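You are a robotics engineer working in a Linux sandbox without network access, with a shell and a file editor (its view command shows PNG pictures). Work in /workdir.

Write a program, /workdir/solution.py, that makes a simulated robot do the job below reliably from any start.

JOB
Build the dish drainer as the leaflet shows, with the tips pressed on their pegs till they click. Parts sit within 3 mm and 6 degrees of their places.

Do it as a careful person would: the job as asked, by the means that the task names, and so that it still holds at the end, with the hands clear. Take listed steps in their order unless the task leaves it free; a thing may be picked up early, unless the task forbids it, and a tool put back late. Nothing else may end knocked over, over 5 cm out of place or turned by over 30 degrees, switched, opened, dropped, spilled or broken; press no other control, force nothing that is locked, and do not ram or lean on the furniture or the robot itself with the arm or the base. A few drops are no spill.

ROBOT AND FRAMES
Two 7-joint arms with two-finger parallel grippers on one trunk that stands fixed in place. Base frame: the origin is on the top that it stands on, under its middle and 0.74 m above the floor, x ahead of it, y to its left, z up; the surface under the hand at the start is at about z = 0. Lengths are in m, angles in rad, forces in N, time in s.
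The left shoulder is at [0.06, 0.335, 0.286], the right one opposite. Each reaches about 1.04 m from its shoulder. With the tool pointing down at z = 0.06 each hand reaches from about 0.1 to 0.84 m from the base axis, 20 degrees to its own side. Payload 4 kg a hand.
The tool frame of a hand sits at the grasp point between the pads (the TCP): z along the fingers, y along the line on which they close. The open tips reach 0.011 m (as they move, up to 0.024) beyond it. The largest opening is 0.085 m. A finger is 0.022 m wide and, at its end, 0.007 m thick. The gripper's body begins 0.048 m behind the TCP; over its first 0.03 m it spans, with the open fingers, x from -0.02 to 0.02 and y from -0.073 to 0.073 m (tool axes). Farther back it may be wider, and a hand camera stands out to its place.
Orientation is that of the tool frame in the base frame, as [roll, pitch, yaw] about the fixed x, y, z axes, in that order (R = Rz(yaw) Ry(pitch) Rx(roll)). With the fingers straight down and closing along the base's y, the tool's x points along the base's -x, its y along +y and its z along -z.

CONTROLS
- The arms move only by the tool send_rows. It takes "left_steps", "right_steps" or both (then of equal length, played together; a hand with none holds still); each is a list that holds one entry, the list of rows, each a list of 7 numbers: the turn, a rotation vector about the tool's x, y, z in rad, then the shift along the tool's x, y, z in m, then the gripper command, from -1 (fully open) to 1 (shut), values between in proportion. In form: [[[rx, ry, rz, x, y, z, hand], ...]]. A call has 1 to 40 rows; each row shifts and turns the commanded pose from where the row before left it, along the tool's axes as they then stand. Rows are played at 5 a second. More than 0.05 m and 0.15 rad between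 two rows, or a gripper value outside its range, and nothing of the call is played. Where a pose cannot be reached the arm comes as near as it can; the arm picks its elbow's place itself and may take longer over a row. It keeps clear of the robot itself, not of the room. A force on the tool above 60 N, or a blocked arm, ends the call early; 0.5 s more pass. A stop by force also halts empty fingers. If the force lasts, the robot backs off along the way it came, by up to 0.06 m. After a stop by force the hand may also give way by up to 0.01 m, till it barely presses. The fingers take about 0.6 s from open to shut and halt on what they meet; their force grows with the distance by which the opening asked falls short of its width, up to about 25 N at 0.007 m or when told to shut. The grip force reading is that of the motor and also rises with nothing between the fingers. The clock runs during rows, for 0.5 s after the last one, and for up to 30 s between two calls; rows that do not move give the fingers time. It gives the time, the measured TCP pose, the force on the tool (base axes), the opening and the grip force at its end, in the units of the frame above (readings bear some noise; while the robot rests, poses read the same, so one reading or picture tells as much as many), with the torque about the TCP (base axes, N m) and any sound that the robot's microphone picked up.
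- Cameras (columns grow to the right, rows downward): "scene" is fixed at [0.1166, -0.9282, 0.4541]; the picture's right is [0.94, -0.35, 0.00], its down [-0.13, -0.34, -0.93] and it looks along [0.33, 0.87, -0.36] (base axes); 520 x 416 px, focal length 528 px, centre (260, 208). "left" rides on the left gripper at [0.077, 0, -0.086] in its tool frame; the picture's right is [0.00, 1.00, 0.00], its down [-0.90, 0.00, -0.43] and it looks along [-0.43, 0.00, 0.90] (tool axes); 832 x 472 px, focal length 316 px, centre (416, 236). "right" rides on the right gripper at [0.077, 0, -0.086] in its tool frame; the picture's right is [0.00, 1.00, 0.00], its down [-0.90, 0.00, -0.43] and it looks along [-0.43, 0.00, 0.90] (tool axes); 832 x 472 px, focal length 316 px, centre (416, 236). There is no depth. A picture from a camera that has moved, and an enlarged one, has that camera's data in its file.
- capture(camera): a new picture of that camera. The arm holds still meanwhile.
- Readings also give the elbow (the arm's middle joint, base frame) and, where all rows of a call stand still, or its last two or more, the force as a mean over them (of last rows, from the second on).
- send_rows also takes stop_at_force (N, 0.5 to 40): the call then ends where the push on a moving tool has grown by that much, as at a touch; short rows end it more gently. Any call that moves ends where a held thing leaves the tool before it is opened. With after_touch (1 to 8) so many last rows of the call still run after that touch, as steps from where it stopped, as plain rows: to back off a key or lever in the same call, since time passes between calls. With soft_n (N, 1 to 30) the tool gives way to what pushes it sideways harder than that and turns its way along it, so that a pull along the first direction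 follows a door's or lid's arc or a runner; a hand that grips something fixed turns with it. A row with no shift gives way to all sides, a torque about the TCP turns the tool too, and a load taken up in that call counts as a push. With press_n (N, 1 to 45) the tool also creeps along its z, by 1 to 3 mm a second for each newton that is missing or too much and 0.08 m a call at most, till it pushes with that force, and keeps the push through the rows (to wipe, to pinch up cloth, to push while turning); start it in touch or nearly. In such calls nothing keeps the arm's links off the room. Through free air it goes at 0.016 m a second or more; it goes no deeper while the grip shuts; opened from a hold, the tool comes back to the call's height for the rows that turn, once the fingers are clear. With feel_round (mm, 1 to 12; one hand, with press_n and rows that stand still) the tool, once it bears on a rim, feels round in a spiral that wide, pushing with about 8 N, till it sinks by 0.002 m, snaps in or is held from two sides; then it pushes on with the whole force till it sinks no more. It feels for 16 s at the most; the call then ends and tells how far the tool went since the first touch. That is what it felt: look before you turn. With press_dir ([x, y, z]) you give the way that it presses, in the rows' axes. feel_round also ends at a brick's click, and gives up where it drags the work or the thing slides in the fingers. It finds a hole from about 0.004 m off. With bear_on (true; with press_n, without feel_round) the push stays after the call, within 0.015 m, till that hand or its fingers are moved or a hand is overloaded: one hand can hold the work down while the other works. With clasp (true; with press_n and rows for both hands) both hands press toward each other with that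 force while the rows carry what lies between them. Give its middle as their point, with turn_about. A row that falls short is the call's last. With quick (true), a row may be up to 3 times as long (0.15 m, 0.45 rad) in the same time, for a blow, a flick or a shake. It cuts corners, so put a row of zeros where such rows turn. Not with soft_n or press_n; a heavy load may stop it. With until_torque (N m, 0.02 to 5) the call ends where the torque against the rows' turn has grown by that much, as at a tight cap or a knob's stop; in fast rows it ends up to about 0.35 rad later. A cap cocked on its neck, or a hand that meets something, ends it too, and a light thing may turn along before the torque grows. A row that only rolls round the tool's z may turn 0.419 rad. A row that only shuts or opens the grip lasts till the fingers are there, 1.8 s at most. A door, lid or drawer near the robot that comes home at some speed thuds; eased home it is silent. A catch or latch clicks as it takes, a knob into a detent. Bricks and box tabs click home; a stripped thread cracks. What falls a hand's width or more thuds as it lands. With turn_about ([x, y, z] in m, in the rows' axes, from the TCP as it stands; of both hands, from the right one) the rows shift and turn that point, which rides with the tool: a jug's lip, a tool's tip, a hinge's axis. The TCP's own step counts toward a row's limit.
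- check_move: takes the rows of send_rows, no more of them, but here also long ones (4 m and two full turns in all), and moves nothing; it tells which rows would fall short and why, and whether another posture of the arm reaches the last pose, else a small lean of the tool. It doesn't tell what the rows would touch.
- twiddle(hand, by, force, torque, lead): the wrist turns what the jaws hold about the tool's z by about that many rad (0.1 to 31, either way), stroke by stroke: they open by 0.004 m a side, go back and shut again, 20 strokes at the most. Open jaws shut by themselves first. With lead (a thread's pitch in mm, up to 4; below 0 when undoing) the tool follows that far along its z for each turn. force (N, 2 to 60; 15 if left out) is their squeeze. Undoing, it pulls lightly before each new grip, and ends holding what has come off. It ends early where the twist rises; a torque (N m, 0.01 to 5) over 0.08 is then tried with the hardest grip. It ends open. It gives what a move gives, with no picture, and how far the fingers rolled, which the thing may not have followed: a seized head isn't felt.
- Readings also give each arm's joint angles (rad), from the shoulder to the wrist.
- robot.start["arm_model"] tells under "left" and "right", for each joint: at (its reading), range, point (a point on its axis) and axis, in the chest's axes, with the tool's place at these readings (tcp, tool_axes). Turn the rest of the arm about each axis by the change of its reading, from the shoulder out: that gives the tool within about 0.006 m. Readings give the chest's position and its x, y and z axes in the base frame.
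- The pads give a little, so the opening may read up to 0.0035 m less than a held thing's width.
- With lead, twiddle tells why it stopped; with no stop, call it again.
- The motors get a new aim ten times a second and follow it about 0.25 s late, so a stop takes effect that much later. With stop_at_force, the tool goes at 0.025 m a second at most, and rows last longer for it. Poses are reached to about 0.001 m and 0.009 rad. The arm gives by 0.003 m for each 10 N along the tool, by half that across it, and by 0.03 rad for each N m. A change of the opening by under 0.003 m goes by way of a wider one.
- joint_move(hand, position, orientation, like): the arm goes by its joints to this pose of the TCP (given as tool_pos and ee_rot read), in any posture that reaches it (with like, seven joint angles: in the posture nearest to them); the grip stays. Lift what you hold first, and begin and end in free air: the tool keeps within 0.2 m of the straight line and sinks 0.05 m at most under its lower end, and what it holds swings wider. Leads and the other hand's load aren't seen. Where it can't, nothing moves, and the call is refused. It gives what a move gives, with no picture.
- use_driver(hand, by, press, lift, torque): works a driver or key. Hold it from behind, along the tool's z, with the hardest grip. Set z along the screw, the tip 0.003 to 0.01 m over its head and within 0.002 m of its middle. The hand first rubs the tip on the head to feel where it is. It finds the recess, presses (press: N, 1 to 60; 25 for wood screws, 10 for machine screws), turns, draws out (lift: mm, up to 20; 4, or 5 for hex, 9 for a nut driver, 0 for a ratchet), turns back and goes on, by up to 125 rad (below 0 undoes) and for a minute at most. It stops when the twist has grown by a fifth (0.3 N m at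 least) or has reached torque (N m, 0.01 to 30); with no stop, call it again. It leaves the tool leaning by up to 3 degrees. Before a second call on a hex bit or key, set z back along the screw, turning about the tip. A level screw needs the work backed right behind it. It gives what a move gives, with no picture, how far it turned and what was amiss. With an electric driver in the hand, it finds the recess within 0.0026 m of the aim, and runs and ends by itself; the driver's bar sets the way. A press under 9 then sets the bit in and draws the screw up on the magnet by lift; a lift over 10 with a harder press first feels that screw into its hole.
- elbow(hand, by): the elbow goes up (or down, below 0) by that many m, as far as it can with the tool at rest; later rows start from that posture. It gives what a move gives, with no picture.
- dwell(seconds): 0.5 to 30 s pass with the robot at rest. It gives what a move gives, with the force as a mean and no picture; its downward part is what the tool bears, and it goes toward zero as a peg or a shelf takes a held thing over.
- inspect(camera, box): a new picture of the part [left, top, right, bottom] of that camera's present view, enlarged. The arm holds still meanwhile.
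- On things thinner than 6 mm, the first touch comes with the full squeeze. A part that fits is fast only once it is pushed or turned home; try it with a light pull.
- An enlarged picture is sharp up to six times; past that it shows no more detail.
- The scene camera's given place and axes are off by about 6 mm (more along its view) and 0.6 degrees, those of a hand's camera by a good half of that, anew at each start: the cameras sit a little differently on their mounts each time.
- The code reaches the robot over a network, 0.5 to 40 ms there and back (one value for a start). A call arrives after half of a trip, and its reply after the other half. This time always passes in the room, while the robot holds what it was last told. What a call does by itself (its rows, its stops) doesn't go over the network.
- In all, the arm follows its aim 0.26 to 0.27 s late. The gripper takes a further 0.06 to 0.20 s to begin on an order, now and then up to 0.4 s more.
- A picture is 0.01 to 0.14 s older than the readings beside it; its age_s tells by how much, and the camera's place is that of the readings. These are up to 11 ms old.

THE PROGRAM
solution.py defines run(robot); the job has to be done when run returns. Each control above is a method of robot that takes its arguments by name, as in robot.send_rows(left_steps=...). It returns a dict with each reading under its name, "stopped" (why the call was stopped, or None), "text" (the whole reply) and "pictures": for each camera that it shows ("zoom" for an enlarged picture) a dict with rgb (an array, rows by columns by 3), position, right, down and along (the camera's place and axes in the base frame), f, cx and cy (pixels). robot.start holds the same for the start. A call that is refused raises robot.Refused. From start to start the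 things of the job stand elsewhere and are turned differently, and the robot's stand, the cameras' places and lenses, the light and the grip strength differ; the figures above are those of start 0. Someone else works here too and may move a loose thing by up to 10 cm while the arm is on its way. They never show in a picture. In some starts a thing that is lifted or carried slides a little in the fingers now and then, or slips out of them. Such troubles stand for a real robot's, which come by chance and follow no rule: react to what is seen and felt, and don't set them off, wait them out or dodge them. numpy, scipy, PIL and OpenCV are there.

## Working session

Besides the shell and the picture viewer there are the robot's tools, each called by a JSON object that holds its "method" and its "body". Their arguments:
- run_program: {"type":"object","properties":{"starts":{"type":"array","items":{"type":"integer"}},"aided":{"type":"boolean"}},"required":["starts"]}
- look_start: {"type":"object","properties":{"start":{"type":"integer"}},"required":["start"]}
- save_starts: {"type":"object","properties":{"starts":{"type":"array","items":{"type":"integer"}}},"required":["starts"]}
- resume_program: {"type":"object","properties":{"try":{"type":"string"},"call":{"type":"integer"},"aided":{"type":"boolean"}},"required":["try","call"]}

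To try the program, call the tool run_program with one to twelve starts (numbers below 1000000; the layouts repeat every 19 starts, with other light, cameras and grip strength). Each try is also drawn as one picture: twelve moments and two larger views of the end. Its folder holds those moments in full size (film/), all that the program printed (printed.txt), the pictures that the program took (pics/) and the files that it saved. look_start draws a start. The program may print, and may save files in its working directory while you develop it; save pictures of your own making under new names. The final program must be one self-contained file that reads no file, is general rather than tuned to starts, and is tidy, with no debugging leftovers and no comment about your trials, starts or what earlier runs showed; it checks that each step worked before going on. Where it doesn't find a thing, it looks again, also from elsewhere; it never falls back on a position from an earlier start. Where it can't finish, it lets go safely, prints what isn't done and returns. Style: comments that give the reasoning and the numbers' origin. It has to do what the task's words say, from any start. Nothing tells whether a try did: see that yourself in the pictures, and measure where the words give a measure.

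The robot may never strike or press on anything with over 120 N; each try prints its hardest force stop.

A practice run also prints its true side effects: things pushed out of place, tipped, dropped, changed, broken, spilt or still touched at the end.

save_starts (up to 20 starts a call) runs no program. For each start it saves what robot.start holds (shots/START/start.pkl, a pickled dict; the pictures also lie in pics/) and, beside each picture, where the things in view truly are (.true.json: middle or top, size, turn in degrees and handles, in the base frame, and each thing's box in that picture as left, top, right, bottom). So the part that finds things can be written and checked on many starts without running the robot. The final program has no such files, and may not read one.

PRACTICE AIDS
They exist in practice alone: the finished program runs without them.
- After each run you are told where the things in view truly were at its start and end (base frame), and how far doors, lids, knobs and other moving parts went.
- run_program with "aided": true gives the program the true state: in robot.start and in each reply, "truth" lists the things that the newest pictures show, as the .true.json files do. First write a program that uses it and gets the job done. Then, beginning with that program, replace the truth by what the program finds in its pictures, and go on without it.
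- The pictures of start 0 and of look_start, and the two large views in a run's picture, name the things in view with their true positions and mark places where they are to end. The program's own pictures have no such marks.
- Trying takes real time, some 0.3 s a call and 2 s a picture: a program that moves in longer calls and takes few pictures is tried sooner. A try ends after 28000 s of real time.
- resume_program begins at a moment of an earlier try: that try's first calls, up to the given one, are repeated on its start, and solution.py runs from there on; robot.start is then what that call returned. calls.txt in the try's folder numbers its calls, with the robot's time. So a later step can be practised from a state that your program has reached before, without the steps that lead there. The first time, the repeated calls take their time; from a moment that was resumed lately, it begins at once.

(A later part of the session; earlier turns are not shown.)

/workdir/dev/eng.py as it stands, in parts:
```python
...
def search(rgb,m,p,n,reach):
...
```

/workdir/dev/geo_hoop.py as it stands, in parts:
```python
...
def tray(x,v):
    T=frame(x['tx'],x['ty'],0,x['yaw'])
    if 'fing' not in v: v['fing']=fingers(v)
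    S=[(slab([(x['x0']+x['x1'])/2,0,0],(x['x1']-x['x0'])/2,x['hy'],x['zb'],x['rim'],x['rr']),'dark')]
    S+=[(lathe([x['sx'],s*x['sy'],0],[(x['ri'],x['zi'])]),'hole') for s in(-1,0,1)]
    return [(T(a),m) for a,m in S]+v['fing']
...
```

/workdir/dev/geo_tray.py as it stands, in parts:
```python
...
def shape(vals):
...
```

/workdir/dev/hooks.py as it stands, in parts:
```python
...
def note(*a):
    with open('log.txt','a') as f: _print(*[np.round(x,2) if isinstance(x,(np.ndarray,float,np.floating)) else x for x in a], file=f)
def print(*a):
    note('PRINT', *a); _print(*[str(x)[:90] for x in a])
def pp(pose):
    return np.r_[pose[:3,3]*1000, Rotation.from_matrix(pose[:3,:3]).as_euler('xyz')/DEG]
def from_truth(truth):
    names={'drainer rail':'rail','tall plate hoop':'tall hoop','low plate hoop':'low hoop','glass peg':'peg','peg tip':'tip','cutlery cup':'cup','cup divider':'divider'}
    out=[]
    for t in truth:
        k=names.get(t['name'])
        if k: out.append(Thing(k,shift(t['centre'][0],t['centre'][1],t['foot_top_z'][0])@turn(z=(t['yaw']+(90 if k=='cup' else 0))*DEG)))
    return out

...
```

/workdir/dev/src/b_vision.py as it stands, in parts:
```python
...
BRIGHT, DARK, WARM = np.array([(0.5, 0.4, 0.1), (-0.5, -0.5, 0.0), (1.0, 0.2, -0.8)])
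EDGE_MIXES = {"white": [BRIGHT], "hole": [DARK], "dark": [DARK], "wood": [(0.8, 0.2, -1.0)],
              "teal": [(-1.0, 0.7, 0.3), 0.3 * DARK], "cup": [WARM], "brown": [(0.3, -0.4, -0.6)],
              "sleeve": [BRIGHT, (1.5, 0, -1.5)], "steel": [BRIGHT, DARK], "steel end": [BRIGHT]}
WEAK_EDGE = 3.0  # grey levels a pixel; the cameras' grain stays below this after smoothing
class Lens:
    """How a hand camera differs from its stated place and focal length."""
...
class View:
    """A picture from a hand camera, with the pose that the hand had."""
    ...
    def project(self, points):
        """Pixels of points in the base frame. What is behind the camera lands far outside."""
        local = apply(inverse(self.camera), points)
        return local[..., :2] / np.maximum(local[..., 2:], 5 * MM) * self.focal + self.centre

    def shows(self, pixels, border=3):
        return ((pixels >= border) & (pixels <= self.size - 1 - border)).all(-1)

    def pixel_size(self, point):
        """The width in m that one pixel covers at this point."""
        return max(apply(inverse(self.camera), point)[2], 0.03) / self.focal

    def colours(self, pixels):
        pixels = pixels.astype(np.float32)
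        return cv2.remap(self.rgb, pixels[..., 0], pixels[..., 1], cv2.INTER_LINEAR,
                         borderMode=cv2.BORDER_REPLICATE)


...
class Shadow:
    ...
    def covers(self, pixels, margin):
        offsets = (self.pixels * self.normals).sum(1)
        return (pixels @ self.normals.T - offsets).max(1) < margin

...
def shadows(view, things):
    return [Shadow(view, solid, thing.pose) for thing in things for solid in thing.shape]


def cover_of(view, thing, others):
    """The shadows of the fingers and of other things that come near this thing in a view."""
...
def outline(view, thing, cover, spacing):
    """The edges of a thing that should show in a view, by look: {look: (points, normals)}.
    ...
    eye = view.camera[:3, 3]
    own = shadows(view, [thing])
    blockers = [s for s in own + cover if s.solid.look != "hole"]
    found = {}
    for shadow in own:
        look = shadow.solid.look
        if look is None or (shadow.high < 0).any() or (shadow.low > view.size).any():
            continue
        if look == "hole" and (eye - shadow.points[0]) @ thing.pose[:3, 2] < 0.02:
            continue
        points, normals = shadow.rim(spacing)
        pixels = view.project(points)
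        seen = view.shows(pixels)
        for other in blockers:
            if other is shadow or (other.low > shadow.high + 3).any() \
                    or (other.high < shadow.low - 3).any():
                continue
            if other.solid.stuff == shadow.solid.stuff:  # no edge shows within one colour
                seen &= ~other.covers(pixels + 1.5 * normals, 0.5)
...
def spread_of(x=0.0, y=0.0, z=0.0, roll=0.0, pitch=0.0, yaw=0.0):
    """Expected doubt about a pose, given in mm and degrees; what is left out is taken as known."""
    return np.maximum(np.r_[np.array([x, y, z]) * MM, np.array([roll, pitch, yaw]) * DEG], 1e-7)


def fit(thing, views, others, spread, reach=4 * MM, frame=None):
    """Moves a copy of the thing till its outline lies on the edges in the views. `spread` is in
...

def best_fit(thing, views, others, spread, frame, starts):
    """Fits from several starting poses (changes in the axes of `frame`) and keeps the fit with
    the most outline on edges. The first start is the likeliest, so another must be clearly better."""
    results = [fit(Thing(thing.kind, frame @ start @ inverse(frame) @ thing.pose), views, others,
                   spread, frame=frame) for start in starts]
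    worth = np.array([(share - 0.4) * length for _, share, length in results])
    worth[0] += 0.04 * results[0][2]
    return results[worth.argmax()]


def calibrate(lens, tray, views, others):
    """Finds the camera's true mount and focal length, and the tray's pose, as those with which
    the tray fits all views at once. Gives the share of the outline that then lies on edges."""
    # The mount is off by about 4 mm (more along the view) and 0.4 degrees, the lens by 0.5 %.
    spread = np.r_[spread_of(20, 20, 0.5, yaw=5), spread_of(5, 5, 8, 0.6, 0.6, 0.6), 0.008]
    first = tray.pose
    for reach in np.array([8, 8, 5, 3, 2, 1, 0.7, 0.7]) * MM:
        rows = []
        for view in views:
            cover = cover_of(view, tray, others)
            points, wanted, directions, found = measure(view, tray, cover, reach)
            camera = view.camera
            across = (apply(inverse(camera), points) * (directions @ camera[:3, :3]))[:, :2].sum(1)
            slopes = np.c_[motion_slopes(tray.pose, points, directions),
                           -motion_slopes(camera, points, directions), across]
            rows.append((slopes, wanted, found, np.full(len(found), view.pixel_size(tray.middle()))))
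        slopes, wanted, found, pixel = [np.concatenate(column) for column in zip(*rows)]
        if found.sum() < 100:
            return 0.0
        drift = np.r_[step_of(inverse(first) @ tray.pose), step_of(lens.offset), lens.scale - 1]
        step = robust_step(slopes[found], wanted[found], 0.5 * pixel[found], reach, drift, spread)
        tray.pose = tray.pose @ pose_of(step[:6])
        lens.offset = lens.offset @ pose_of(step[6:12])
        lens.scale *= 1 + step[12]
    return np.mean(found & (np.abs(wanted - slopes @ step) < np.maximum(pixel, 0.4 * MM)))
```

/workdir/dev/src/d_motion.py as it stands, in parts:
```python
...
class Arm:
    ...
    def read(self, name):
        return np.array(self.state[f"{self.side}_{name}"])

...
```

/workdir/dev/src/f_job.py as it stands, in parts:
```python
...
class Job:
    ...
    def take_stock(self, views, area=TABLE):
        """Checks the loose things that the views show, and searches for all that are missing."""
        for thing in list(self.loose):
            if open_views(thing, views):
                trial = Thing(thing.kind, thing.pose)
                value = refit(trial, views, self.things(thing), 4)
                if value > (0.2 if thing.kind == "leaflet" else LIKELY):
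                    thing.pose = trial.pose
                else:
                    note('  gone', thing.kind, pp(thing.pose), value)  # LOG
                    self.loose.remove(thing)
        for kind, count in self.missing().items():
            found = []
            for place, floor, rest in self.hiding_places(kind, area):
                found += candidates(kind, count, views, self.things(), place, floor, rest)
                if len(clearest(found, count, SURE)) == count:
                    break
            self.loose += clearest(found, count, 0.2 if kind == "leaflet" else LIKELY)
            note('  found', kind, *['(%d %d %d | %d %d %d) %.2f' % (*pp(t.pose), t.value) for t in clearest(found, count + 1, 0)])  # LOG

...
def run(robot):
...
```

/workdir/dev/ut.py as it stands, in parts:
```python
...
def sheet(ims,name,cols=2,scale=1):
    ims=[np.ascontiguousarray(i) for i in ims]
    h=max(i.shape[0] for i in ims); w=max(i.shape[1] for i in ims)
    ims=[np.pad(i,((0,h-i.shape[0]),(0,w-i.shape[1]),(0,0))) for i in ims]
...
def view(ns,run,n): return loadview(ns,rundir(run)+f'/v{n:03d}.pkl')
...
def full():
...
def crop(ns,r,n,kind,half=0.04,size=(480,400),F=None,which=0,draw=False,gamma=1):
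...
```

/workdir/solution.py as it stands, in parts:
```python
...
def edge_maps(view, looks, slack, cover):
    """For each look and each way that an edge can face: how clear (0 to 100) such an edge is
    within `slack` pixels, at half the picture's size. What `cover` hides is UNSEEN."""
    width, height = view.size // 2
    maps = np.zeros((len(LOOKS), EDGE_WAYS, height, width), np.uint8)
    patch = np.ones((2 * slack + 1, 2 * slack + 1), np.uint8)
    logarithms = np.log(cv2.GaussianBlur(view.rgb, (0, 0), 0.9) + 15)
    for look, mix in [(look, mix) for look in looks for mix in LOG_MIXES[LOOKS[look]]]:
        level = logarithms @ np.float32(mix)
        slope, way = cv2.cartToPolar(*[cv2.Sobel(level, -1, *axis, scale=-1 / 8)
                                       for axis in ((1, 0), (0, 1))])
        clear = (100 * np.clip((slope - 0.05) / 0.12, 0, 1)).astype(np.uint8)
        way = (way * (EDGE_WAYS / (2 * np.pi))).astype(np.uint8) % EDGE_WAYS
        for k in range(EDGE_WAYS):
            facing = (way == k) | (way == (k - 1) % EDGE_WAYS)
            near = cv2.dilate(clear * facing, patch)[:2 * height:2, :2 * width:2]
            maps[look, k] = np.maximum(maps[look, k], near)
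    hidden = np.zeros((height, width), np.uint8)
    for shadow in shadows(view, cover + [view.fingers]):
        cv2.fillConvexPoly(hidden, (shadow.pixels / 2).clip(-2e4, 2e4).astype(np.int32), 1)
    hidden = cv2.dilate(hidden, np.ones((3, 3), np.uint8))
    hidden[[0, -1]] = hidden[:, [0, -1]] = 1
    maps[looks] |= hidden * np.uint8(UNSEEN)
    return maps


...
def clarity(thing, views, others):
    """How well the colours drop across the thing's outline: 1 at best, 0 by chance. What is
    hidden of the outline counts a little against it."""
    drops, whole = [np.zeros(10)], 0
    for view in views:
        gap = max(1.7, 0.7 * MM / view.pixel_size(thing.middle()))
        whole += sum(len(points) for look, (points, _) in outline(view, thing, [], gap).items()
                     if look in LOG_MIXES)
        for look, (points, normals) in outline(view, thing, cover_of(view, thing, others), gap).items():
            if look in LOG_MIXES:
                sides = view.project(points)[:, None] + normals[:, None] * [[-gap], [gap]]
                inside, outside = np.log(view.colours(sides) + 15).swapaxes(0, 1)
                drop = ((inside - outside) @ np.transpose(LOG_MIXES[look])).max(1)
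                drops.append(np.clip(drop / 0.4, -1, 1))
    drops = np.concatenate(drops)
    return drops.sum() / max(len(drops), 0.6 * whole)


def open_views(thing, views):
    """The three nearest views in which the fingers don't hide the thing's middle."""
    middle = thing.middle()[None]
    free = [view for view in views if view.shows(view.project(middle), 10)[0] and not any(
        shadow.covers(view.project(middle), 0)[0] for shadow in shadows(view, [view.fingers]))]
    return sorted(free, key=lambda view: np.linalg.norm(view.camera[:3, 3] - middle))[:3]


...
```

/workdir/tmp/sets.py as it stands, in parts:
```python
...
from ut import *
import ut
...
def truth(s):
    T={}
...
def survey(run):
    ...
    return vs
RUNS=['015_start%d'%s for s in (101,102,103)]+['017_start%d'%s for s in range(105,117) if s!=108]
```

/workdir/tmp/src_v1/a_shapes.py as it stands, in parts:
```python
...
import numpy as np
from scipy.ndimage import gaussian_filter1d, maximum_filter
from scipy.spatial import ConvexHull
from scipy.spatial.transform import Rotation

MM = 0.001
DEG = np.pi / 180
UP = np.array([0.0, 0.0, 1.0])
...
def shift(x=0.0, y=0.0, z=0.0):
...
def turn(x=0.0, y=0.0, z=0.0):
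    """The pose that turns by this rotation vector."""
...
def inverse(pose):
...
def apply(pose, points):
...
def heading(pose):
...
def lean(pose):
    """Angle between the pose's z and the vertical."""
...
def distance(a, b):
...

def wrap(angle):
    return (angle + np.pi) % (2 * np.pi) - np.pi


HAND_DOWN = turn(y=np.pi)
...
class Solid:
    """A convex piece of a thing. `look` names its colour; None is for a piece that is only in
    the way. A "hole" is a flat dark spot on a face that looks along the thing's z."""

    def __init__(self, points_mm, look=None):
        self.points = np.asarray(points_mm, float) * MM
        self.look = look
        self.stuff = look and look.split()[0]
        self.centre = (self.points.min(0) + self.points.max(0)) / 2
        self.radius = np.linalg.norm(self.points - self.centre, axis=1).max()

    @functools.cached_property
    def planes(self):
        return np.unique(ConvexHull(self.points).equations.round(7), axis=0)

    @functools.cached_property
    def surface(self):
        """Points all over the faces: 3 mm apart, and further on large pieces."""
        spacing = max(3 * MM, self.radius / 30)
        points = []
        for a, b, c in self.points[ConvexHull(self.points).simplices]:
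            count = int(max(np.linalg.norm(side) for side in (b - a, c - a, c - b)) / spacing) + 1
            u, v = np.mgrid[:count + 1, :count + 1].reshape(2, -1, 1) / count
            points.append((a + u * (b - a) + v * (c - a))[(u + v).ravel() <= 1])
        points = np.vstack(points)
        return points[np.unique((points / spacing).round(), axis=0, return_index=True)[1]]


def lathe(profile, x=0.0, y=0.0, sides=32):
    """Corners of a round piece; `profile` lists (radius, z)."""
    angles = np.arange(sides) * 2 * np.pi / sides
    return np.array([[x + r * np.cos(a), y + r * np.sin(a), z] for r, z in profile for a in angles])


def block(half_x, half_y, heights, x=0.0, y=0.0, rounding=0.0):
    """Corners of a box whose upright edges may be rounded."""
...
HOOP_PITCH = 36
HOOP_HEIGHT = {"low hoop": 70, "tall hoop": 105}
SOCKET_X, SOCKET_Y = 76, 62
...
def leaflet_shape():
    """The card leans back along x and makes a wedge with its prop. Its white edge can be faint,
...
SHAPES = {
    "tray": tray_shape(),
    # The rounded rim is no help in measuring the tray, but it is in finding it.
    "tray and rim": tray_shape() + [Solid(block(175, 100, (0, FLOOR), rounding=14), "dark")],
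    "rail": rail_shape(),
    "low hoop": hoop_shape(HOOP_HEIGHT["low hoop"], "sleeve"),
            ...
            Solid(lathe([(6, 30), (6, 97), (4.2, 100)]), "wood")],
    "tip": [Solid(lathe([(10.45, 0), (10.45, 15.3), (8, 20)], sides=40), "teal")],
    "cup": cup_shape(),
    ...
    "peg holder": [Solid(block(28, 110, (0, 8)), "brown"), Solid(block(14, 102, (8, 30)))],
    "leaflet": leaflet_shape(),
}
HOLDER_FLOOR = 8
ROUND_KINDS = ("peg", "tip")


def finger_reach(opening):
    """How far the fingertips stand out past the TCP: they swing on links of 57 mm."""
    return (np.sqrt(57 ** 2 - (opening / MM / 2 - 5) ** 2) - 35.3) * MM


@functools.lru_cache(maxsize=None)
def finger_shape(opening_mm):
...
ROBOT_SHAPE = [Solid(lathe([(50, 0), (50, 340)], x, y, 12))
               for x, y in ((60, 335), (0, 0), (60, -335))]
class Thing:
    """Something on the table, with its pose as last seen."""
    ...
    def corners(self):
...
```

```bash
cd /workdir/tmp; cat > t11.py <<'E'
from sets import *
names=set()
for s in range(19):
    T=truth(s); tray=[t for t in T if 'tray' in t['name']]
    ty=tray[0]['centre'][1] if tray else np.nan
    oth=[t for t in T if t['name'] not in ('drainer rail','tall plate hoop','low plate hoop','glass peg','peg tip','cutlery cup','cup divider') and 'tray' not in t['name']]
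    parts=from_truth(T); ys=[c for p in parts for c in p.corners()[:,1]]
    line=f"{s} ty {ty:.2f} parts y {min(ys)-ty:.2f}..{max(ys)-ty:.2f} "
    for t in oth:
        if 'holder' in t['name']:
            H=shift(*t['centre'][:2])@turn(z=t['yaw']*DEG)
            ps=sorted([(round(float((inverse(H)@p.pose)[1,3]*1000)),round(float((inverse(H)@p.pose)[0,3]*1000)),p.kind[0]) for p in parts if distance(p.pose,H)<.1 and p.kind not in('tip','rail','cup')])
            if s<3: line+=str(ps)
        elif s<4 or t['name'] not in names: line+=f" {t['name']} {t['centre'][0]:.2f},{t['centre'][1]-ty:.2f} {np.round(t['size'],2).tolist()};"
        names.add(t['name'])
    print(line)
E
python t11.py; cd ../dev; python -c "
from ut import *
ns=full()
sheet([crop(ns,'017_start105',130,'cup',half=.09,draw=2,size=(500,360)),crop(ns,'017_start105',126,'cup',half=.09,draw=2,size=(500,360))]+[cv2.resize(view(ns,'017_start113',n).rgb.astype(np.uint8),(634,360)) for n in (4,5)],'o',2)
"
```

```text
0 ty nan parts y nan..nan 
1 ty nan parts y nan..nan 
2 ty nan parts y nan..nan [(-84, 0, 'l'), (-42, 0, 'l'), (1, 0, 't'), (43, 1, 't'), (85, 1, 't')] dish drainer leaflet 0.66,nan [0.42, 0.19, 0.26];
3 ty nan parts y nan..nan 
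4 ty nan parts y nan..nan 
5 ty nan parts y nan..nan 
6 ty nan parts y nan..nan 
7 ty nan parts y nan..nan 
8 ty nan parts y nan..nan 
9 ty nan parts y nan..nan 
10 ty nan parts y nan..nan 
11 ty nan parts y nan..nan 
12 ty nan parts y nan..nan 
13 ty nan parts y nan..nan 
14 ty nan parts y nan..nan 
15 ty nan parts y nan..nan 
16 ty nan parts y nan..nan 
17 ty nan parts y nan..nan 
18 ty nan parts y nan..nan 
```

View /workdir/tmp/o.png

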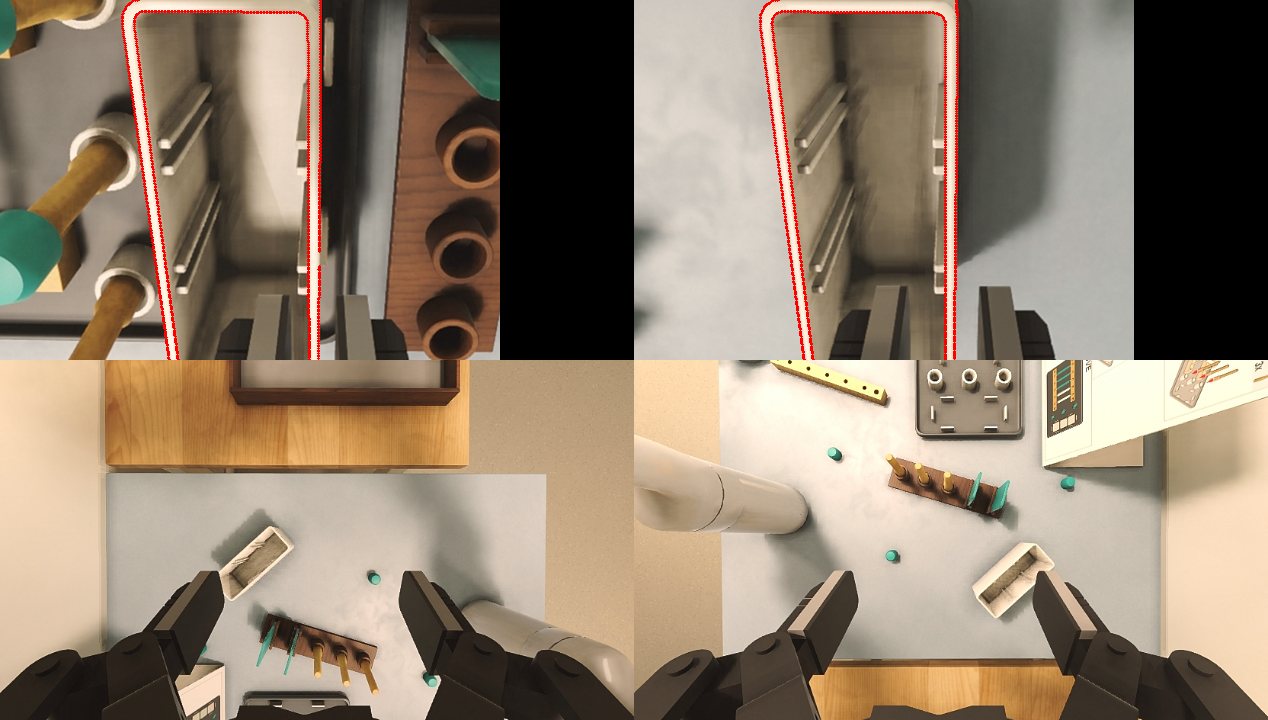

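```bash
cd /workdir/tmp; cat > t11.py <<'E'
from sets import *
import collections
rel=collections.defaultdict(list); slots=collections.defaultdict(list); ext=[]
TY={105%19:-.07,106%19:-.07,107%19:.03,108%19:-.17,109%19:.03,110%19:.03,111%19:.13,112%19:-.02,113%19:-.02,114%19:.03,115%19:.03,116%19:.03,103%19:-.02}
for s in range(19):
    T=truth(s); parts=from_truth(T)
    for t in T:
        if 'holder' in t['name']:
            H=shift(*t['centre'][:2])@turn(z=t['yaw']*DEG)
            slots[t['name']].append(sorted([(round(float((inverse(H)@p.pose)[1,3]*1000)),round(float((inverse(H)@p.pose)[0,3]*1000)),p.kind[0]) for p in parts if distance(p.pose,H)<.1 and p.kind not in('tip','rail','cup')]))
        if s in TY: rel[t['name']].append(np.r_[t['centre'][0],t['centre'][1]-TY[s],t['centre'][2],t['size']])
    if s in TY: ext.append([min(c for p in parts for c in p.corners()[:,1])-TY[s],max(c for p in parts for c in p.corners()[:,1])-TY[s]])
for k,v in rel.items(): print(k,len(v),np.min(v,0).round(2)[:3],np.max(v,0).round(2))
for k,v in slots.items(): print(k,len(v),v[:2])
print(np.round(ext,2).T)
E
python t11.py; python - <<'E'
import pickle,glob,numpy as np
np.set_printoptions(suppress=True,precision=3)
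s=pickle.load(open('/workdir/shots/0/start.pkl','rb'))
for side in ('left','right'):
    m=s['arm_model'][side]
    print(side,{k:np.round(v,3).tolist() for k,v in m.items() if k in('range','at','axis')})
E
```

```text
drainer rail 24 [ 0.12 -0.28  0.01] [0.27 0.26 0.01 0.21 0.02 0.02]
tall plate hoop 39 [0.35 0.27 0.06] [0.59 0.34 0.06 0.11 0.01 0.11]
low plate hoop 26 [0.26 0.26 0.05] [0.47 0.36 0.05 0.11 0.01 0.08]
glass peg 39 [ 0.27 -0.28  0.06] [ 0.46 -0.22  0.06  0.02  0.02  0.1 ]
cutlery cup 13 [ 0.26 -0.49  0.04] [ 0.62 -0.13  0.04  0.05  0.13  0.08]
cup divider 26 [ 0.41 -0.3   0.05] [ 0.55 -0.22  0.05  0.04  0.    0.09]
peg tip 37 [ 0.15 -0.43  0.01] [ 0.64 -0.02  0.01  0.02  0.02  0.02]
hoop holder 1 [0.41 0.3  0.02] [0.41 0.3  0.02 0.14 0.21 0.03]
dish drainer leaflet 1 [0.66 0.04 0.13] [0.66 0.04 0.13 0.42 0.19 0.26]
peg holder 2 [ 0.36 -0.24  0.02] [ 0.46 -0.23  0.02  0.06  0.22  0.03]
hoop holder 2 [[(-84, 0, 'l'), (-42, 0, 'l'), (1, 0, 't'), (43, 1, 't'), (85, 1, 't')], [(-83, 0, 'l'), (-41, 0, 'l'), (2, 0, 't'), (44, 1, 't'), (85, 0, 't')]]
peg holder 2 [[(-88, 1, 'p'), (-43, 1, 'p'), (2, 0, 'p'), (48, 0, 'd'), (92, -1, 'd')], [(-88, 2, 'p'), (-43, 1, 'p'), (2, 1, 'p'), (47, 1, 'd'), (91, -1, 'd')]]
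[[-0.44 -0.4  -0.49 -0.56 -0.44 -0.52 -0.47 -0.45 -0.39 -0.48 -0.46 -0.44 -0.49]
 [ 0.4   0.37  0.36  0.41  0.36  0.35  0.4   0.37  0.35  0.38  0.33  0.41  0.37]]
left {'at': [0.023, 0.255, -0.477, 1.605, 0.12, 1.311, 2.623], 'range': [[-3.054, 3.054], [-2.199, 2.199], [-3.054, 3.054], [0.035, 2.531], [-3.054, 3.054], [-2.042, 2.042], [-3.054, 3.054]], 'axis': [[0.0, 0.0, -1.0], [0.023, 1.0, 0.0], [0.252, -0.006, 0.968], [0.465, 0.878, -0.116], [0.839, -0.479, -0.257], [0.496, 0.869, 0.0], [0.0, 0.0, -1.0]]}
right {'at': [-0.338, 0.349, -1.006, 1.561, 0.298, 1.394, 2.448], 'range': [[-3.054, 3.054], [-2.199, 2.199], [-3.054, 3.054], [0.035, 2.531], [-3.054, 3.054], [-2.042, 2.042], [-3.054, 3.054]], 'axis': [[0.0, 0.0, 1.0], [0.332, 0.943, 0.0], [-0.323, 0.114, -0.94], [-0.571, 0.768, 0.289], [-0.758, -0.629, 0.174], [-0.639, 0.769, 0.0], [-0.001, -0.001, 1.0]]}
```

```bash
cd /workdir/dev; cp -r src ../tmp/src_v2; python - <<'E'
def sub(path, *pairs):
    s=open(path).read()
    for a,b in pairs:
        assert s.count(a)==1,(path,a,s.count(a))
        s=s.replace(a,b)
    open(path,'w').write(s)

sub('src/a_shapes.py',
('from scipy.ndimage import gaussian_filter1d, maximum_filter\nfrom scipy.spatial import ConvexHull\n',
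 'from scipy.ndimage import gaussian_filter1d, label, maximum_filter\nfrom scipy.spatial import ConvexHull, KDTree\n'),
('''    the way. A "hole" is a flat dark spot on a face that looks along the thing's z."""''',
 '''    the way. A "hole" is a flat dark spot that faces along the thing's z, or down if at z = 0."""'''),
('''def lathe(profile''','''def moved(shape, pose):
    return [Solid(apply(pose, solid.points) / MM, solid.look) for solid in shape]


def lathe(profile'''),
('''(8, 20)], sides=40), "teal")],''','''(8, 20)], sides=40), "teal"),
            Solid(lathe([(6.5, 0)]), "hole")],'''),
('''    "leaflet": leaflet_shape(),
}
HOLDER_FLOOR = 8
ROUND_KINDS = ("peg", "tip")
''','''    "leaflet": leaflet_shape(),
    # Left of the hoop holder stand someone else's bottles and a tap, up to 0.2 m high.
    "neighbour": [Solid(block(120, 300, (0, 220), x=-640))],
}
ROUND_KINDS = ("peg", "tip")
# What each holder brings, on its floor of 8 mm. It is much easier to know with its parts in it.
SLOTS = {holder: [(kind, shift(0, (k - 2) * pitch * MM, 8 * MM)) for k, kind in enumerate(kinds)]
         for holder, pitch, kinds in (("hoop holder", 42, ["low hoop"] * 2 + ["tall hoop"] * 3),
                                      ("peg holder", 45, ["peg"] * 3 + ["divider"] * 2))}
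SHAPES.update({"full " + holder: sum((moved(SHAPES[kind], pose) for kind, pose in slots),
                                     SHAPES[holder]) for holder, slots in SLOTS.items()})
'''),
('''def wrap(angle):''','''def about(frame, change):
    """A change that is given in the axes of `frame`."""
    return frame @ change @ inverse(frame)


def wrap(angle):'''),
)

sub('src/b_vision.py',
('''"cup": [WARM], "brown": [(0.3, -0.4, -0.6)],
              "sleeve": [BRIGHT, (1.5, 0, -1.5)], "steel": [BRIGHT, DARK], "steel end": [BRIGHT]}''',
 '''"cup": [WARM, 0.4 * BRIGHT],
              "brown": [(0.3, -0.4, -0.6)], "sleeve": [BRIGHT, (1.5, 0, -1.5)],
              "steel": [BRIGHT, DARK], "steel end": [BRIGHT]}'''),
('''        if look == "hole" and (eye - shadow.points[0]) @ thing.pose[:3, 2] < 0.02:
            continue
''','''        facing = thing.pose[:3, 2] * (1 if shadow.solid.centre[2] else -1)
        if look == "hole" and (eye - shadow.points[0]) @ facing < 0.02:
            continue
'''),
)
s=open('src/b_vision.py').read()
a=s.index('def best_fit('); b=s.index('def calibrate(')
s=s[:a]+'''def best_fit(kind, poses, views, others, spread, pivot):
    """Fits from several poses and keeps the fit with the most outline on edges. The first pose is
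    the likeliest, so another must be clearly better. `spread` is in the axes of `pivot`, which
    rides on the thing."""
    results = [fit(Thing(kind, pose), views, others, spread, frame=pose @ pivot) for pose in poses]
    worth = np.array([(share - 0.4) * length for _, share, length in results])
    worth[0] += 0.04 * results[0][2]
    return results[worth.argmax()]


'''+s[b:]
open('src/b_vision.py','w').write(s)
E
cat > src/c_find.py <<'E'
# ---------------------------------------------------------------------------------------------
# Finding things that rest on a level face, by trying their outlines everywhere
# ---------------------------------------------------------------------------------------------

BEARINGS, SLANTS, SLANT_STEP = 16, 6, 12 * DEG  # the directions from which outlines are kept
EDGE_WAYS = 16
# Ratios of colours don't change with light and shade. For each look, the mix of the logarithms of
# red, green and blue that drops by about 1 where one leaves it. Bare wire is too faint to search.
LIGHTER, DARKER = (0.6, 0.6, 0.3), (-0.4, -0.4, -0.2)
LOG_MIXES = {"teal": [(-1.4, 1.4, 0)], "wood": [(0.2, 2.0, -2.0)], "white": [LIGHTER],
             "brown": [(2.4, -2.4, 0), DARKER], "cup": [(6, 0, -6), LIGHTER], "hole": [DARKER],
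             "sleeve": [LIGHTER, (4, 0, -4)], "dark": [(-0.6, -0.6, -0.6)]}
LOOKS = list(LOG_MIXES)
# The ranges of log(red / green) and log(green / blue) that a look has under any of the casts.
PALE = ((-0.15, 0.22), (-0.12, 0.3))
HUES = {"teal": ((-9, -0.27), (-0.2, 9)), "wood": ((-0.05, 0.36), (0.27, 9)),
        "brown": ((0.05, 9), (-9, 9)), "white": PALE, "sleeve": PALE, "cup": PALE}
UNSEEN = 255
SURE, LIKELY = 0.65, 0.42  # clarities: chance finds stay under the one, true ones over the other


def has_hue(look, logarithms):
    ratios = -np.diff(logarithms, axis=-1)
    low, high = np.transpose(HUES.get(look, ((-9, 9), (-9, 9))))
    return ((ratios > low) & (ratios < high)).all(-1)


def logarithms_of(view):
    """The 15 grey levels that are added keep the grain of dark spots from counting."""
    return np.log(cv2.GaussianBlur(view.rgb, (0, 0), 0.9) + 15)


def resting(kind, pose):
    """The thing, turned as in `pose`, resting on z = 0 with its middle over the origin."""
    thing = Thing(kind, pose, [solid for solid in SHAPES[kind] if solid.look])
    return shift(*-thing.middle()[:2], -thing.corners()[:, 2].min()) @ pose


@functools.lru_cache(maxsize=None)
def outlines_of(kind, roll, pitch):
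    """A resting thing's pose and its outline from every direction: its points, their outward
    normals and their looks, each indexed by direction and point."""
    thing = Thing(kind, resting(kind, turn(roll * DEG, pitch * DEG)),
                  [solid for solid in SHAPES[kind] if solid.look])
    middle = thing.middle()
    focal = 60 / np.linalg.norm(thing.corners() - middle, axis=1).max()
    count = 80 if kind.startswith("full") else 40
    table = []
    for slant, bearing in itertools.product(range(SLANTS), range(BEARINGS)):
        eye = (shift(*middle) @ turn(z=2 * np.pi * bearing / BEARINGS) @ turn(y=slant * SLANT_STEP)
               @ shift(z=0.6) @ HAND_DOWN)
        picture = dict(zip(("right", "down", "along", "position"), eye[:3].T),
                       rgb=np.zeros((200, 200, 3)), f=0.6 * focal, cx=100, cy=100)
        found = outline(View(picture, Lens(), eye, 0), thing, [], 2)
        rows = np.vstack([np.c_[points, normals @ eye[:3, :2].T, [LOOKS.index(look)] * len(points)]
                          for look, (points, normals) in found.items() if look in LOOKS])
        table.append(rows[np.linspace(0, len(rows) - 1, count).astype(int)])
    table = np.array(table, np.float32)
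    return thing.pose, table[..., :3], table[..., 3:6], table[..., 6].astype(int)


def painted(view, patches, values, border):
    """A picture in which each shadow, widened by `border` pixels, has its value; the greater
    value wins."""
    picture = np.zeros(view.rgb.shape[:2], np.float32)
    for value, shadow in sorted(zip(values, patches), key=lambda entry: entry[0]):
        cv2.fillConvexPoly(picture, shadow.pixels.clip(-2e4, 2e4).astype(np.int32), float(value))
    return cv2.dilate(picture, np.ones((2 * border + 1,) * 2, np.uint8))


def edge_maps(view, looks, slack, cover):
    """For each look and each way that an edge can face: how clear (0 to 100) such an edge is
    within `slack` pixels, at half the picture's size. What `cover` hides is UNSEEN."""
    width, height = view.size // 2
    halved = np.s_[:2 * height:2, :2 * width:2]
    maps = np.zeros((len(LOOKS), EDGE_WAYS, height, width), np.uint8)
    patch = np.ones((2 * slack + 1, 2 * slack + 1), np.uint8)
    logarithms = logarithms_of(view)
    for look, mix in [(look, mix) for look in looks for mix in LOG_MIXES[LOOKS[look]]]:
        level = logarithms @ np.float32(mix)
        slope, way = cv2.cartToPolar(*[cv2.Sobel(level, -1, *axis, scale=-1 / 8)
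                                       for axis in ((1, 0), (0, 1))])
        clear = (100 * np.clip((slope - 0.05) / 0.12, 0, 1)).astype(np.uint8)
        clear *= cv2.dilate(np.uint8(has_hue(LOOKS[look], logarithms)), np.ones((3, 3), np.uint8))
        way = (way * (EDGE_WAYS / (2 * np.pi))).astype(np.uint8) % EDGE_WAYS
        for k in range(EDGE_WAYS):
            facing = (way == k) | (way == (k - 1) % EDGE_WAYS)
            maps[look, k] = np.maximum(maps[look, k], cv2.dilate(clear * facing, patch)[halved])
    hidden = painted(view, shadows(view, cover + [view.fingers]), itertools.repeat(1), 2)[halved]
    hidden[[0, -1]] = hidden[:, [0, -1]] = 1
    maps[looks] |= np.uint8(hidden * UNSEEN)
    return maps


def likely_poses(kind, views, cover, area, floor=0.0, tipped=(0, 0)):
    """Tries a thing, tipped by these degrees about its x and y, at all places and turns in an
    area (two corners). Yields the poses at which its outline finds most edges, the best first."""
    rest, points, normals, looks = outlines_of(kind, *tipped)
    radius = np.hypot(points[..., 0], points[..., 1]).max()
    step = 4 * MM + radius / 30
    count = 1 if kind in ROUND_KINDS else int(np.ceil(2 * radius / step))
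    symmetric = kind in ("rail", "cup", "tip") and not any(tipped)
    yaws = np.arange(count if symmetric else 2 * count) * np.pi / count
    grid = np.mgrid[area[0][0]:area[1][0]:step, area[0][1]:area[1][1]:step]
    places = np.c_[grid.reshape(2, -1).T, np.full(grid[0].size, floor)]
    middles = places + points[..., 2].mean() * UP
    clear, seen = np.zeros((2, len(yaws), len(places)), np.float32)
    for view in views:
        inside = np.flatnonzero(view.shows(view.project(middles), -40))
        if not len(inside):
            continue
        camera = view.camera
        slack = round(0.8 * step / view.pixel_size(middles[inside].mean(0)))
        maps = edge_maps(view, np.unique(looks), max(slack, 2), cover)
        rays = camera[:3, 3] - middles[inside]
        slants = np.arctan2(np.hypot(rays[:, 0], rays[:, 1]), rays[:, 2]) / SLANT_STEP
        slants = slants.round().clip(0, SLANTS - 1).astype(int)
        origins = apply(inverse(camera), places[inside]).astype(np.float32)
        for k, yaw in enumerate(yaws):
            bearings = (np.arctan2(rays[:, 1], rays[:, 0]) - yaw) * BEARINGS / (2 * np.pi)
            which = slants * BEARINGS + bearings.round().astype(int) % BEARINGS
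            to_camera = (turn(z=-yaw) @ camera)[:3, :3].astype(np.float32)
            facing = normals @ to_camera
            ways = np.arctan2(facing[..., 1], facing[..., 0]) * EDGE_WAYS / (2 * np.pi)
            x, y, z = [(points @ to_camera[:, axis])[which] + origins[:, axis, None]
                       for axis in range(3)]
            scale = np.float32(view.focal / 2) / np.maximum(z, 0.01)
            column, row = [np.int32((along * scale + np.float32(centre / 2 + 0.5)).clip(0, size - 1))
                           for along, centre, size in zip((x, y), view.centre, view.size // 2)]
            layer = np.int32(looks * EDGE_WAYS + ways.round().astype(int) % EDGE_WAYS)
            values = maps.ravel()[(layer[which] * maps.shape[2] + row) * maps.shape[3] + column]
            unseen = (values == UNSEEN).sum(1)
            clear[k, inside] += values.sum(1) - UNSEEN * unseen
            seen[k, inside] += looks.shape[1] - unseen
    # Half an outline's worth of doubt keeps a pose that is nearly all hidden from winning.
    scores = (clear / 100 / (seen + looks.shape[1] / 2)).reshape(len(yaws), *grid[0].shape)
    peaks = np.flatnonzero(scores == maximum_filter(scores, (3, 5, 5), mode="wrap"))
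    for peak in peaks[np.argsort(-scores.ravel()[peaks])]:
        k, place = divmod(peak, len(places))
        yield shift(*places[place]) @ turn(z=yaws[k]) @ rest


def clarity(thing, views, others):
    """How well the colours drop across the thing's outline: 1 at best, 0 by chance. What is
    hidden of the outline counts a little against it."""
    total, seen, whole = 0.0, 10, 0
    for view in views:
        gap = max(1.7, 0.7 * MM / view.pixel_size(thing.middle()))
        whole += sum(len(points) for look, (points, _) in outline(view, thing, [], gap).items()
                     if look in LOG_MIXES)
        cover = cover_of(view, thing, others)
        for look, (points, normals) in outline(view, thing, cover, gap).items():
            if look in LOG_MIXES:
                sides = view.project(points)[:, None] + normals[:, None] * [[-gap], [gap]]
                inside, outside = np.log(view.colours(sides) + 15).swapaxes(0, 1)
                drop = ((inside - outside) @ np.transpose(LOG_MIXES[look])).max(1)
                drop = np.clip(drop / 0.4, -1, has_hue(look, inside))
                # The short ends of a long thing are all that tells where it is along its length.
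                rarity = (normals @ np.linalg.inv(normals.T @ normals / len(normals)
                                                  + 0.1 * np.eye(2)) * normals).sum(1)
                total += drop @ rarity / rarity.mean()
                seen += len(drop)
    return total / max(seen, 0.6 * whole)


def open_views(thing, views):
    """The three nearest views in which the fingers don't hide the thing's middle."""
    middle = thing.middle()[None]
    free = [view for view in views if view.shows(view.project(middle), 10)[0] and not any(
        shadow.covers(view.project(middle), 0)[0] for shadow in shadows(view, [view.fingers]))]
    return sorted(free, key=lambda view: np.linalg.norm(view.camera[:3, 3] - middle))[:3]


def refit(thing, views, others, doubt_mm):
    """Fits a thing that rests as it is believed to, and gives its clarity then. Hoops and
    dividers may lean a little in their slots."""
    views = open_views(thing, views) or views
    sway = 3 if thing.kind.endswith(("hoop", "divider")) and lean(thing.pose) < 0.2 else 0
    spin = 0 if thing.kind in ROUND_KINDS and abs(thing.pose[2, 2]) > 0.9 else doubt_mm
    foot = shift(*thing.middle()[:2], thing.corners()[:, 2].min()) @ turn(z=heading(thing.pose))
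    thing.pose = fit(thing, views, others, spread_of(doubt_mm, doubt_mm, 0.3, sway, 0, spin),
                     doubt_mm * MM, foot)[0]
    return clarity(thing, views, others)


def overlaps(thing, others):
    """Whether a tenth of the thing's core would be inside the table or other things."""
    points = apply(thing.pose, np.vstack([0.6 * solid.surface + 0.4 * solid.centre
                                          for solid in thing.shape if solid.look != "hole"]))
    inside = points[:, 2] < -MM
    for other in others:
        local = apply(inverse(other.pose), points)
        for solid in other.shape:
            if solid.look != "hole" and (np.abs(local - solid.centre) < solid.radius).all(1).any():
                inside |= (local @ solid.planes[:, :3].T + solid.planes[:, 3]).max(1) < 0
    return inside.mean() > 0.1


def find_upright(kind, count, views, others, area, least=LIKELY):
    """Up to `count` things of a kind on the table, besides the others that are known."""
    found = []
    for pose in itertools.islice(likely_poses(kind, views, others, area), 2 * count + 3):
        thing = Thing(kind, pose)
        if not overlaps(thing, [other for value, other in found if value > SURE]):
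            found.append((refit(thing, views, others, 7), thing))
    chosen = []
    for value, thing in sorted(found, key=lambda entry: -entry[0]):
        if not overlaps(thing, others + chosen): thing.value = value  # LOG
        if len(chosen) < count and value > least and not overlaps(thing, others + chosen):
            chosen.append(thing)
    note('  found', kind, *['(%d %d %d | %d %d %d) %.2f' % (*pp(t.pose), t.value) for _, t in sorted(found, key=lambda entry: -entry[0]) if hasattr(t, 'value')][:count + 1])  # LOG
    return chosen


def area_round(point, margin):
    return point[:2] - margin, point[:2] + margin


# ---------------------------------------------------------------------------------------------
# Finding a part that may lie any way: where the views agree on its colour
# ---------------------------------------------------------------------------------------------

VOXEL = 3 * MM
# The coloured body of each part: its look, its thickness in mm, and a frame in its middle with
# the z along its length.
BODIES = {"rail": ("wood", 22, shift(z=11 * MM) @ turn(y=np.pi / 2)),
          "low hoop": ("sleeve", 12, shift(z=70 * MM) @ turn(y=np.pi / 2)),
          "tall hoop": ("teal", 12, shift(z=105 * MM) @ turn(y=np.pi / 2)),
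          "peg": ("wood", 12, shift(z=46 * MM)), "tip": ("teal", 20, shift(z=10 * MM)),
          "divider": ("teal", 0, shift(z=46 * MM)), "cup": ("cup", 50, shift(z=40 * MM))}


def disc(width):
    return cv2.getStructuringElement(cv2.MORPH_ELLIPSE, (int(width) | 1,) * 2)


def colour_votes(view, kind, known, pixel):
    """For each pixel: whether it shows the part's colour where no known thing does, and the
    height over which the part can't be on that ray."""
    look, thickness, _ = BODIES[kind]
    logarithms = logarithms_of(view)
    coloured = has_hue(look, logarithms)
    if look == "sleeve":  # the table is pale too, but a sleeve stands out as lighter and warmer
        level = logarithms @ np.float32([3, 0, -2])
        coloured &= cv2.morphologyEx(level, cv2.MORPH_TOPHAT, disc(0.03 / pixel)) > 0.17
    patches = [s for s in shadows(view, known + [view.fingers]) if s.solid.look != "hole"]
    alike = [s for s in patches if HUES.get(s.solid.look) == HUES[look]]
    alike += shadows(view, [thing for thing in known if thing.kind in ("leaflet", "robot")])
    explained = painted(view, alike, itertools.repeat(1), round(2.5 * MM / pixel)) > 0
    fresh = cv2.morphologyEx(np.uint8(coloured & ~explained), cv2.MORPH_OPEN,
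                             disc(0.4 * thickness * MM / pixel))
    tops = painted(view, patches, [apply(s.pose, s.solid.points)[:, 2].max() for s in patches], 1)
    tops[(cv2.dilate(np.uint8(coloured), disc(3 * MM / pixel + 1)) > 0) | explained] = 1
    return fresh, tops


def blobs(kind, views, known, area):
    """Clouds of the places that two views show in the part's colour and that no view sees
    through, the best supported first: (points, weights)."""
    xs, ys = [np.arange(low, high, VOXEL) for low, high in zip(*area)]
    heights = np.arange(VOXEL / 2, 0.15, VOXEL)
    votes, vetoes = np.zeros((2, len(heights), len(ys), len(xs)), np.uint8)
    for view in views:
        pixel = (view.camera[2, 3] - 0.03) / view.focal
        fresh, tops = colour_votes(view, kind, known, pixel)
        optics = np.c_[view.focal * np.eye(3, 2), np.r_[view.centre, 1]]
        for k, height in enumerate(heights):
            plane = [[VOXEL, 0, xs[0]], [0, VOXEL, ys[0]], [0, 0, height], [0, 0, 1]]
            warp = functools.partial(
                cv2.warpPerspective, M=optics @ inverse(view.camera)[:3] @ plane,
                dsize=(len(xs), len(ys)), flags=cv2.INTER_NEAREST | cv2.WARP_INVERSE_MAP)
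            votes[k] += warp(fresh)
            vetoes[k] += warp(tops, borderValue=1) < height
    labels, _ = label(votes >= 2 + 2 * vetoes, np.ones((3, 3, 3)))
    z, y, x = np.nonzero(labels)
    points, weights = np.c_[xs[x], ys[y], heights[z]], votes[z, y, x] ** 2.0
    labels = labels[z, y, x]
    support = np.bincount(labels, weights)
    return [(points[labels == k], weights[labels == k]) for k in np.argsort(-support)[:4]
            if support[k] > 60]


def poses_in_blob(kind, points, weights):
    """The poses of a part that put its body along a blob."""
    middle = np.average(points, 0, weights)
    if kind == "tip":
        turns = [np.eye(4), HAND_DOWN] + [turn(z=k * np.pi / 4) @ turn(y=np.pi / 2) for k in range(8)]
    else:
        axis = np.linalg.eigh(np.cov(points.T, aweights=weights))[1][:, -1]
        along = turn(z=np.arctan2(axis[1], axis[0])) @ turn(y=np.arccos(axis[2]))
        if kind == "peg":
            turns = [along, along @ HAND_DOWN]
        else:  # a hoop's legs may point any way round its sleeve; the others are alike half round
            spins = np.arange(0, 360 if kind.endswith("hoop") else 180, 15) * DEG
            turns = [along @ turn(z=spin) for spin in spins]
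    return [shift(*middle) @ pose @ inverse(BODIES[kind][2]) for pose in turns]


def guesses(kind, views, known, area):
    """Where a missing part may be, the likeliest place first: for each, a list of poses. The cup
    is too much like the table for blobs, but it always comes to rest on one of its flat faces."""
    if kind != "cup":
        return [poses_in_blob(kind, *blob) for blob in blobs(kind, views, known, area)]
    tall = [thing for thing in known if thing.kind != "tray"]
    things = [Thing(kind, pose) for tipped in ((0, 0), (90, 0), (180, 0), (0, 90))
              for floor in (0, 0.02)
              for pose in itertools.islice(likely_poses(kind, views, tall, area, floor, tipped), 2)]
    things.sort(key=lambda thing: -refit(thing, views, known, 7))
    return [[other.pose for other in things if np.linalg.norm(other.middle() - thing.middle()) < 0.05]
            for thing in things[:4]]


def settle_on(kind, poses, views, known):
    """Fits a part freely from these poses. Gives how well the best fit shows (0 to 1), and it."""
    body = BODIES[kind][2]
    spread = spread_of(4, 4, 8, 12, 12, 0 if kind in ROUND_KINDS else 10)
    solid = [thing for thing in known if not thing.kind.endswith("holder")]
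    poses = [pose for pose in poses if Thing(kind, pose).corners()[:, 2].min() > -0.025] or poses
    for _ in range(2):
        pose, share, _ = best_fit(kind, poses, views, known, spread, body)
        # A blob's middle is off where a part of it is hidden.
        poses = [pose @ about(body, shift(z=along * MM)) for along in (0, -8, 8, -18, 18)]
    thing = Thing(kind, pose)
    note('    settle', kind, pp(pose), share, clarity(thing, views, known), 'low', thing.corners()[:, 2].min() * 1000, overlaps(thing, solid), [v.number for v in views])  # LOG
    value = 0 if overlaps(thing, solid) else (share + clarity(thing, views, known)) / 2
    thing.pose = shift(z=max(-thing.corners()[:, 2].min(), 0)) @ pose
    return value, thing
E
cat > ../tmp/t12.py <<'E'
from sets import *
import sys
def stock(run):
    s=int(run[-3:]); T=from_truth(truth(s)); vs=survey(run); t0=time.time()
    known=[Thing('robot',np.eye(4),ROBOT_SHAPE)]
    TABLE=(np.array([0.03,-.75]),np.array([.77,.55]))
    tray=find_upright('tray and rim',1,vs,known,TABLE,.28)[0]; known.append(Thing('tray',tray.pose))
    known.append(Thing('neighbour',tray.pose)); ty=tray.pose[1,3]
    area=(np.array([.03,ty-.6]),np.array([.77,ty+.52]))
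    known+=find_upright('leaflet',1,vs,known,area,.2); parts=[]
    for h,slots in SLOTS.items():
        for f in find_upright('full '+h,1,vs,known,area):
            known.append(Thing(h,f.pose)); new=[Thing(k,f.pose@p) for k,p in slots]; known+=new; parts+=new
            print('    ',[round(refit(t,vs,known,3),2) for t in new])
    for k,c in (('rail',2),('cup',1),('tip',3)):
        new=find_upright(k,c,vs,known,area); known+=new; parts+=new
    print(run,len(parts),'worst',[(p.kind,round(e*1000)) for p in parts for e in [min(np.linalg.norm((p.middle()-t.middle())[:2]) for t in T if t.kind==p.kind)] if e>.004],round(time.time()-t0))
for r in sys.argv[1:]: stock([x for x in RUNS if x.endswith(r)][0])
E
cd ../tmp; (python t12.py 109 105 > a.txt 2>&1 &  python t12.py 113 116 > b.txt 2>&1; wait); cat a.txt b.txt | cut -c1-150
```

```text
  found tray and rim (414 30 0 | 0 0 -90) 0.91
  found leaflet (551 86 0 | 0 0 -1) 0.82 (507 207 0 | 0 0 -154) 0.18
  found full hoop holder (355 316 0 | 0 0 -81) 0.81
     [np.float64(0.94), np.float64(0.93), np.float64(0.92), np.float64(0.93), np.float64(0.95)]
  found full peg holder (445 -205 0 | 0 0 -94) 0.86
     [np.float64(0.91), np.float64(0.87), np.float64(0.86), np.float64(0.73), np.float64(0.71)]
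  found rail (182 -193 0 | 0 0 65) 0.89 (223 100 0 | 0 0 110) 0.78
  found cup (601 -316 0 | 0 0 177) 0.88
  found tip (443 -353 0 | 0 0 0) 0.90 (366 -342 0 | 0 0 0) 0.90 (458 -303 0 | 0 0 0) 0.87 (563 -248 0 | 0 0 0) 0.12
017_start109 16 worst [] 39
  found tray and rim (414 -69 0 | 0 0 -89) 0.77
  found leaflet (563 -71 0 | 0 0 0) 0.55 (560 162 0 | 0 0 -126) 0.18
  found full hoop holder (391 215 0 | 0 0 -75) 0.81
     [np.float64(0.9), np.float64(0.93), np.float64(0.95), np.float64(0.96), np.float64(0.96)]
  found full peg holder (416 -289 0 | 0 0 -89) 0.91
     [np.float64(0.91), np.float64(0.88), np.float64(0.88), np.float64(0.78), np.float64(0.78)]
  found rail (148 -309 0 | 0 0 96) 0.94 (183 -96 0 | 0 0 131) 0.94
  found cup (616 -432 0 | 0 0 14) 0.83
  found tip (450 -396 0 | 0 0 0) 0.90 (397 -385 0 | 0 0 0) 0.90 (477 -498 0 | 0 0 0) 0.86 (389 293 0 | 0 0 0) -0.01
017_start105 16 worst [] 29
  found tray and rim (413 -20 0 | 0 0 -89) 0.89
  found leaflet (553 -39 0 | 0 0 0) 0.75 (648 -49 0 | 0 0 170) 0.20
  found full hoop holder (350 297 0 | 0 0 -87) 0.87
     [np.float64(0.84), np.float64(0.94), np.float64(0.96), np.float64(0.96), np.float64(0.95)]
  found full peg holder (375 -291 0 | 0 0 -106) 0.85
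     [np.float64(0.79), np.float64(0.9), np.float64(0.89), np.float64(0.73), np.float64(0.76)]
  found rail (155 -87 0 | 0 0 160) 0.95 (179 126 0 | 0 0 147) 0.84
  found cup (482 -453 0 | 0 0 42) 0.80
  found tip (161 -227 0 | 0 0 0) 0.85 (268 -418 0 | 0 0 0) 0.80 (599 -282 0 | 0 0 0) 0.77 (395 378 0 | 0 0 0) 0.09
017_start113 16 worst [] 41
  found tray and rim (415 30 0 | 0 0 -90) 0.88 (424 439 0 | 0 0 -95) 0.04
  found leaflet (567 67 0 | 0 0 0) 0.85 (539 66 0 | 0 0 -179) 0.28
  found full hoop holder (411 333 0 | 0 0 -88) 0.90
     [np.float64(0.93), np.float64(0.94), np.float64(0.94), np.float64(0.91), np.float64(0.91)]
  found full peg holder (427 -209 0 | 0 0 -90) 0.85
     [np.float64(0.91), np.float64(0.89), np.float64(0.85), np.float64(0.75), np.float64(0.66)]
  found rail (186 156 0 | 0 0 68) 0.86 (156 -120 0 | 0 0 108) 0.82
  found cup (379 -406 0 | 0 0 141) 0.90
  found tip (498 -305 0 | 0 0 0) 0.90 (409 -278 0 | 0 0 0) 0.90 (160 -286 0 | 0 0 0) 0.77 (533 356 0 | 0 0 0) 0.23
017_start116 16 worst [('rail', 278), ('tip', 247)] 28
```

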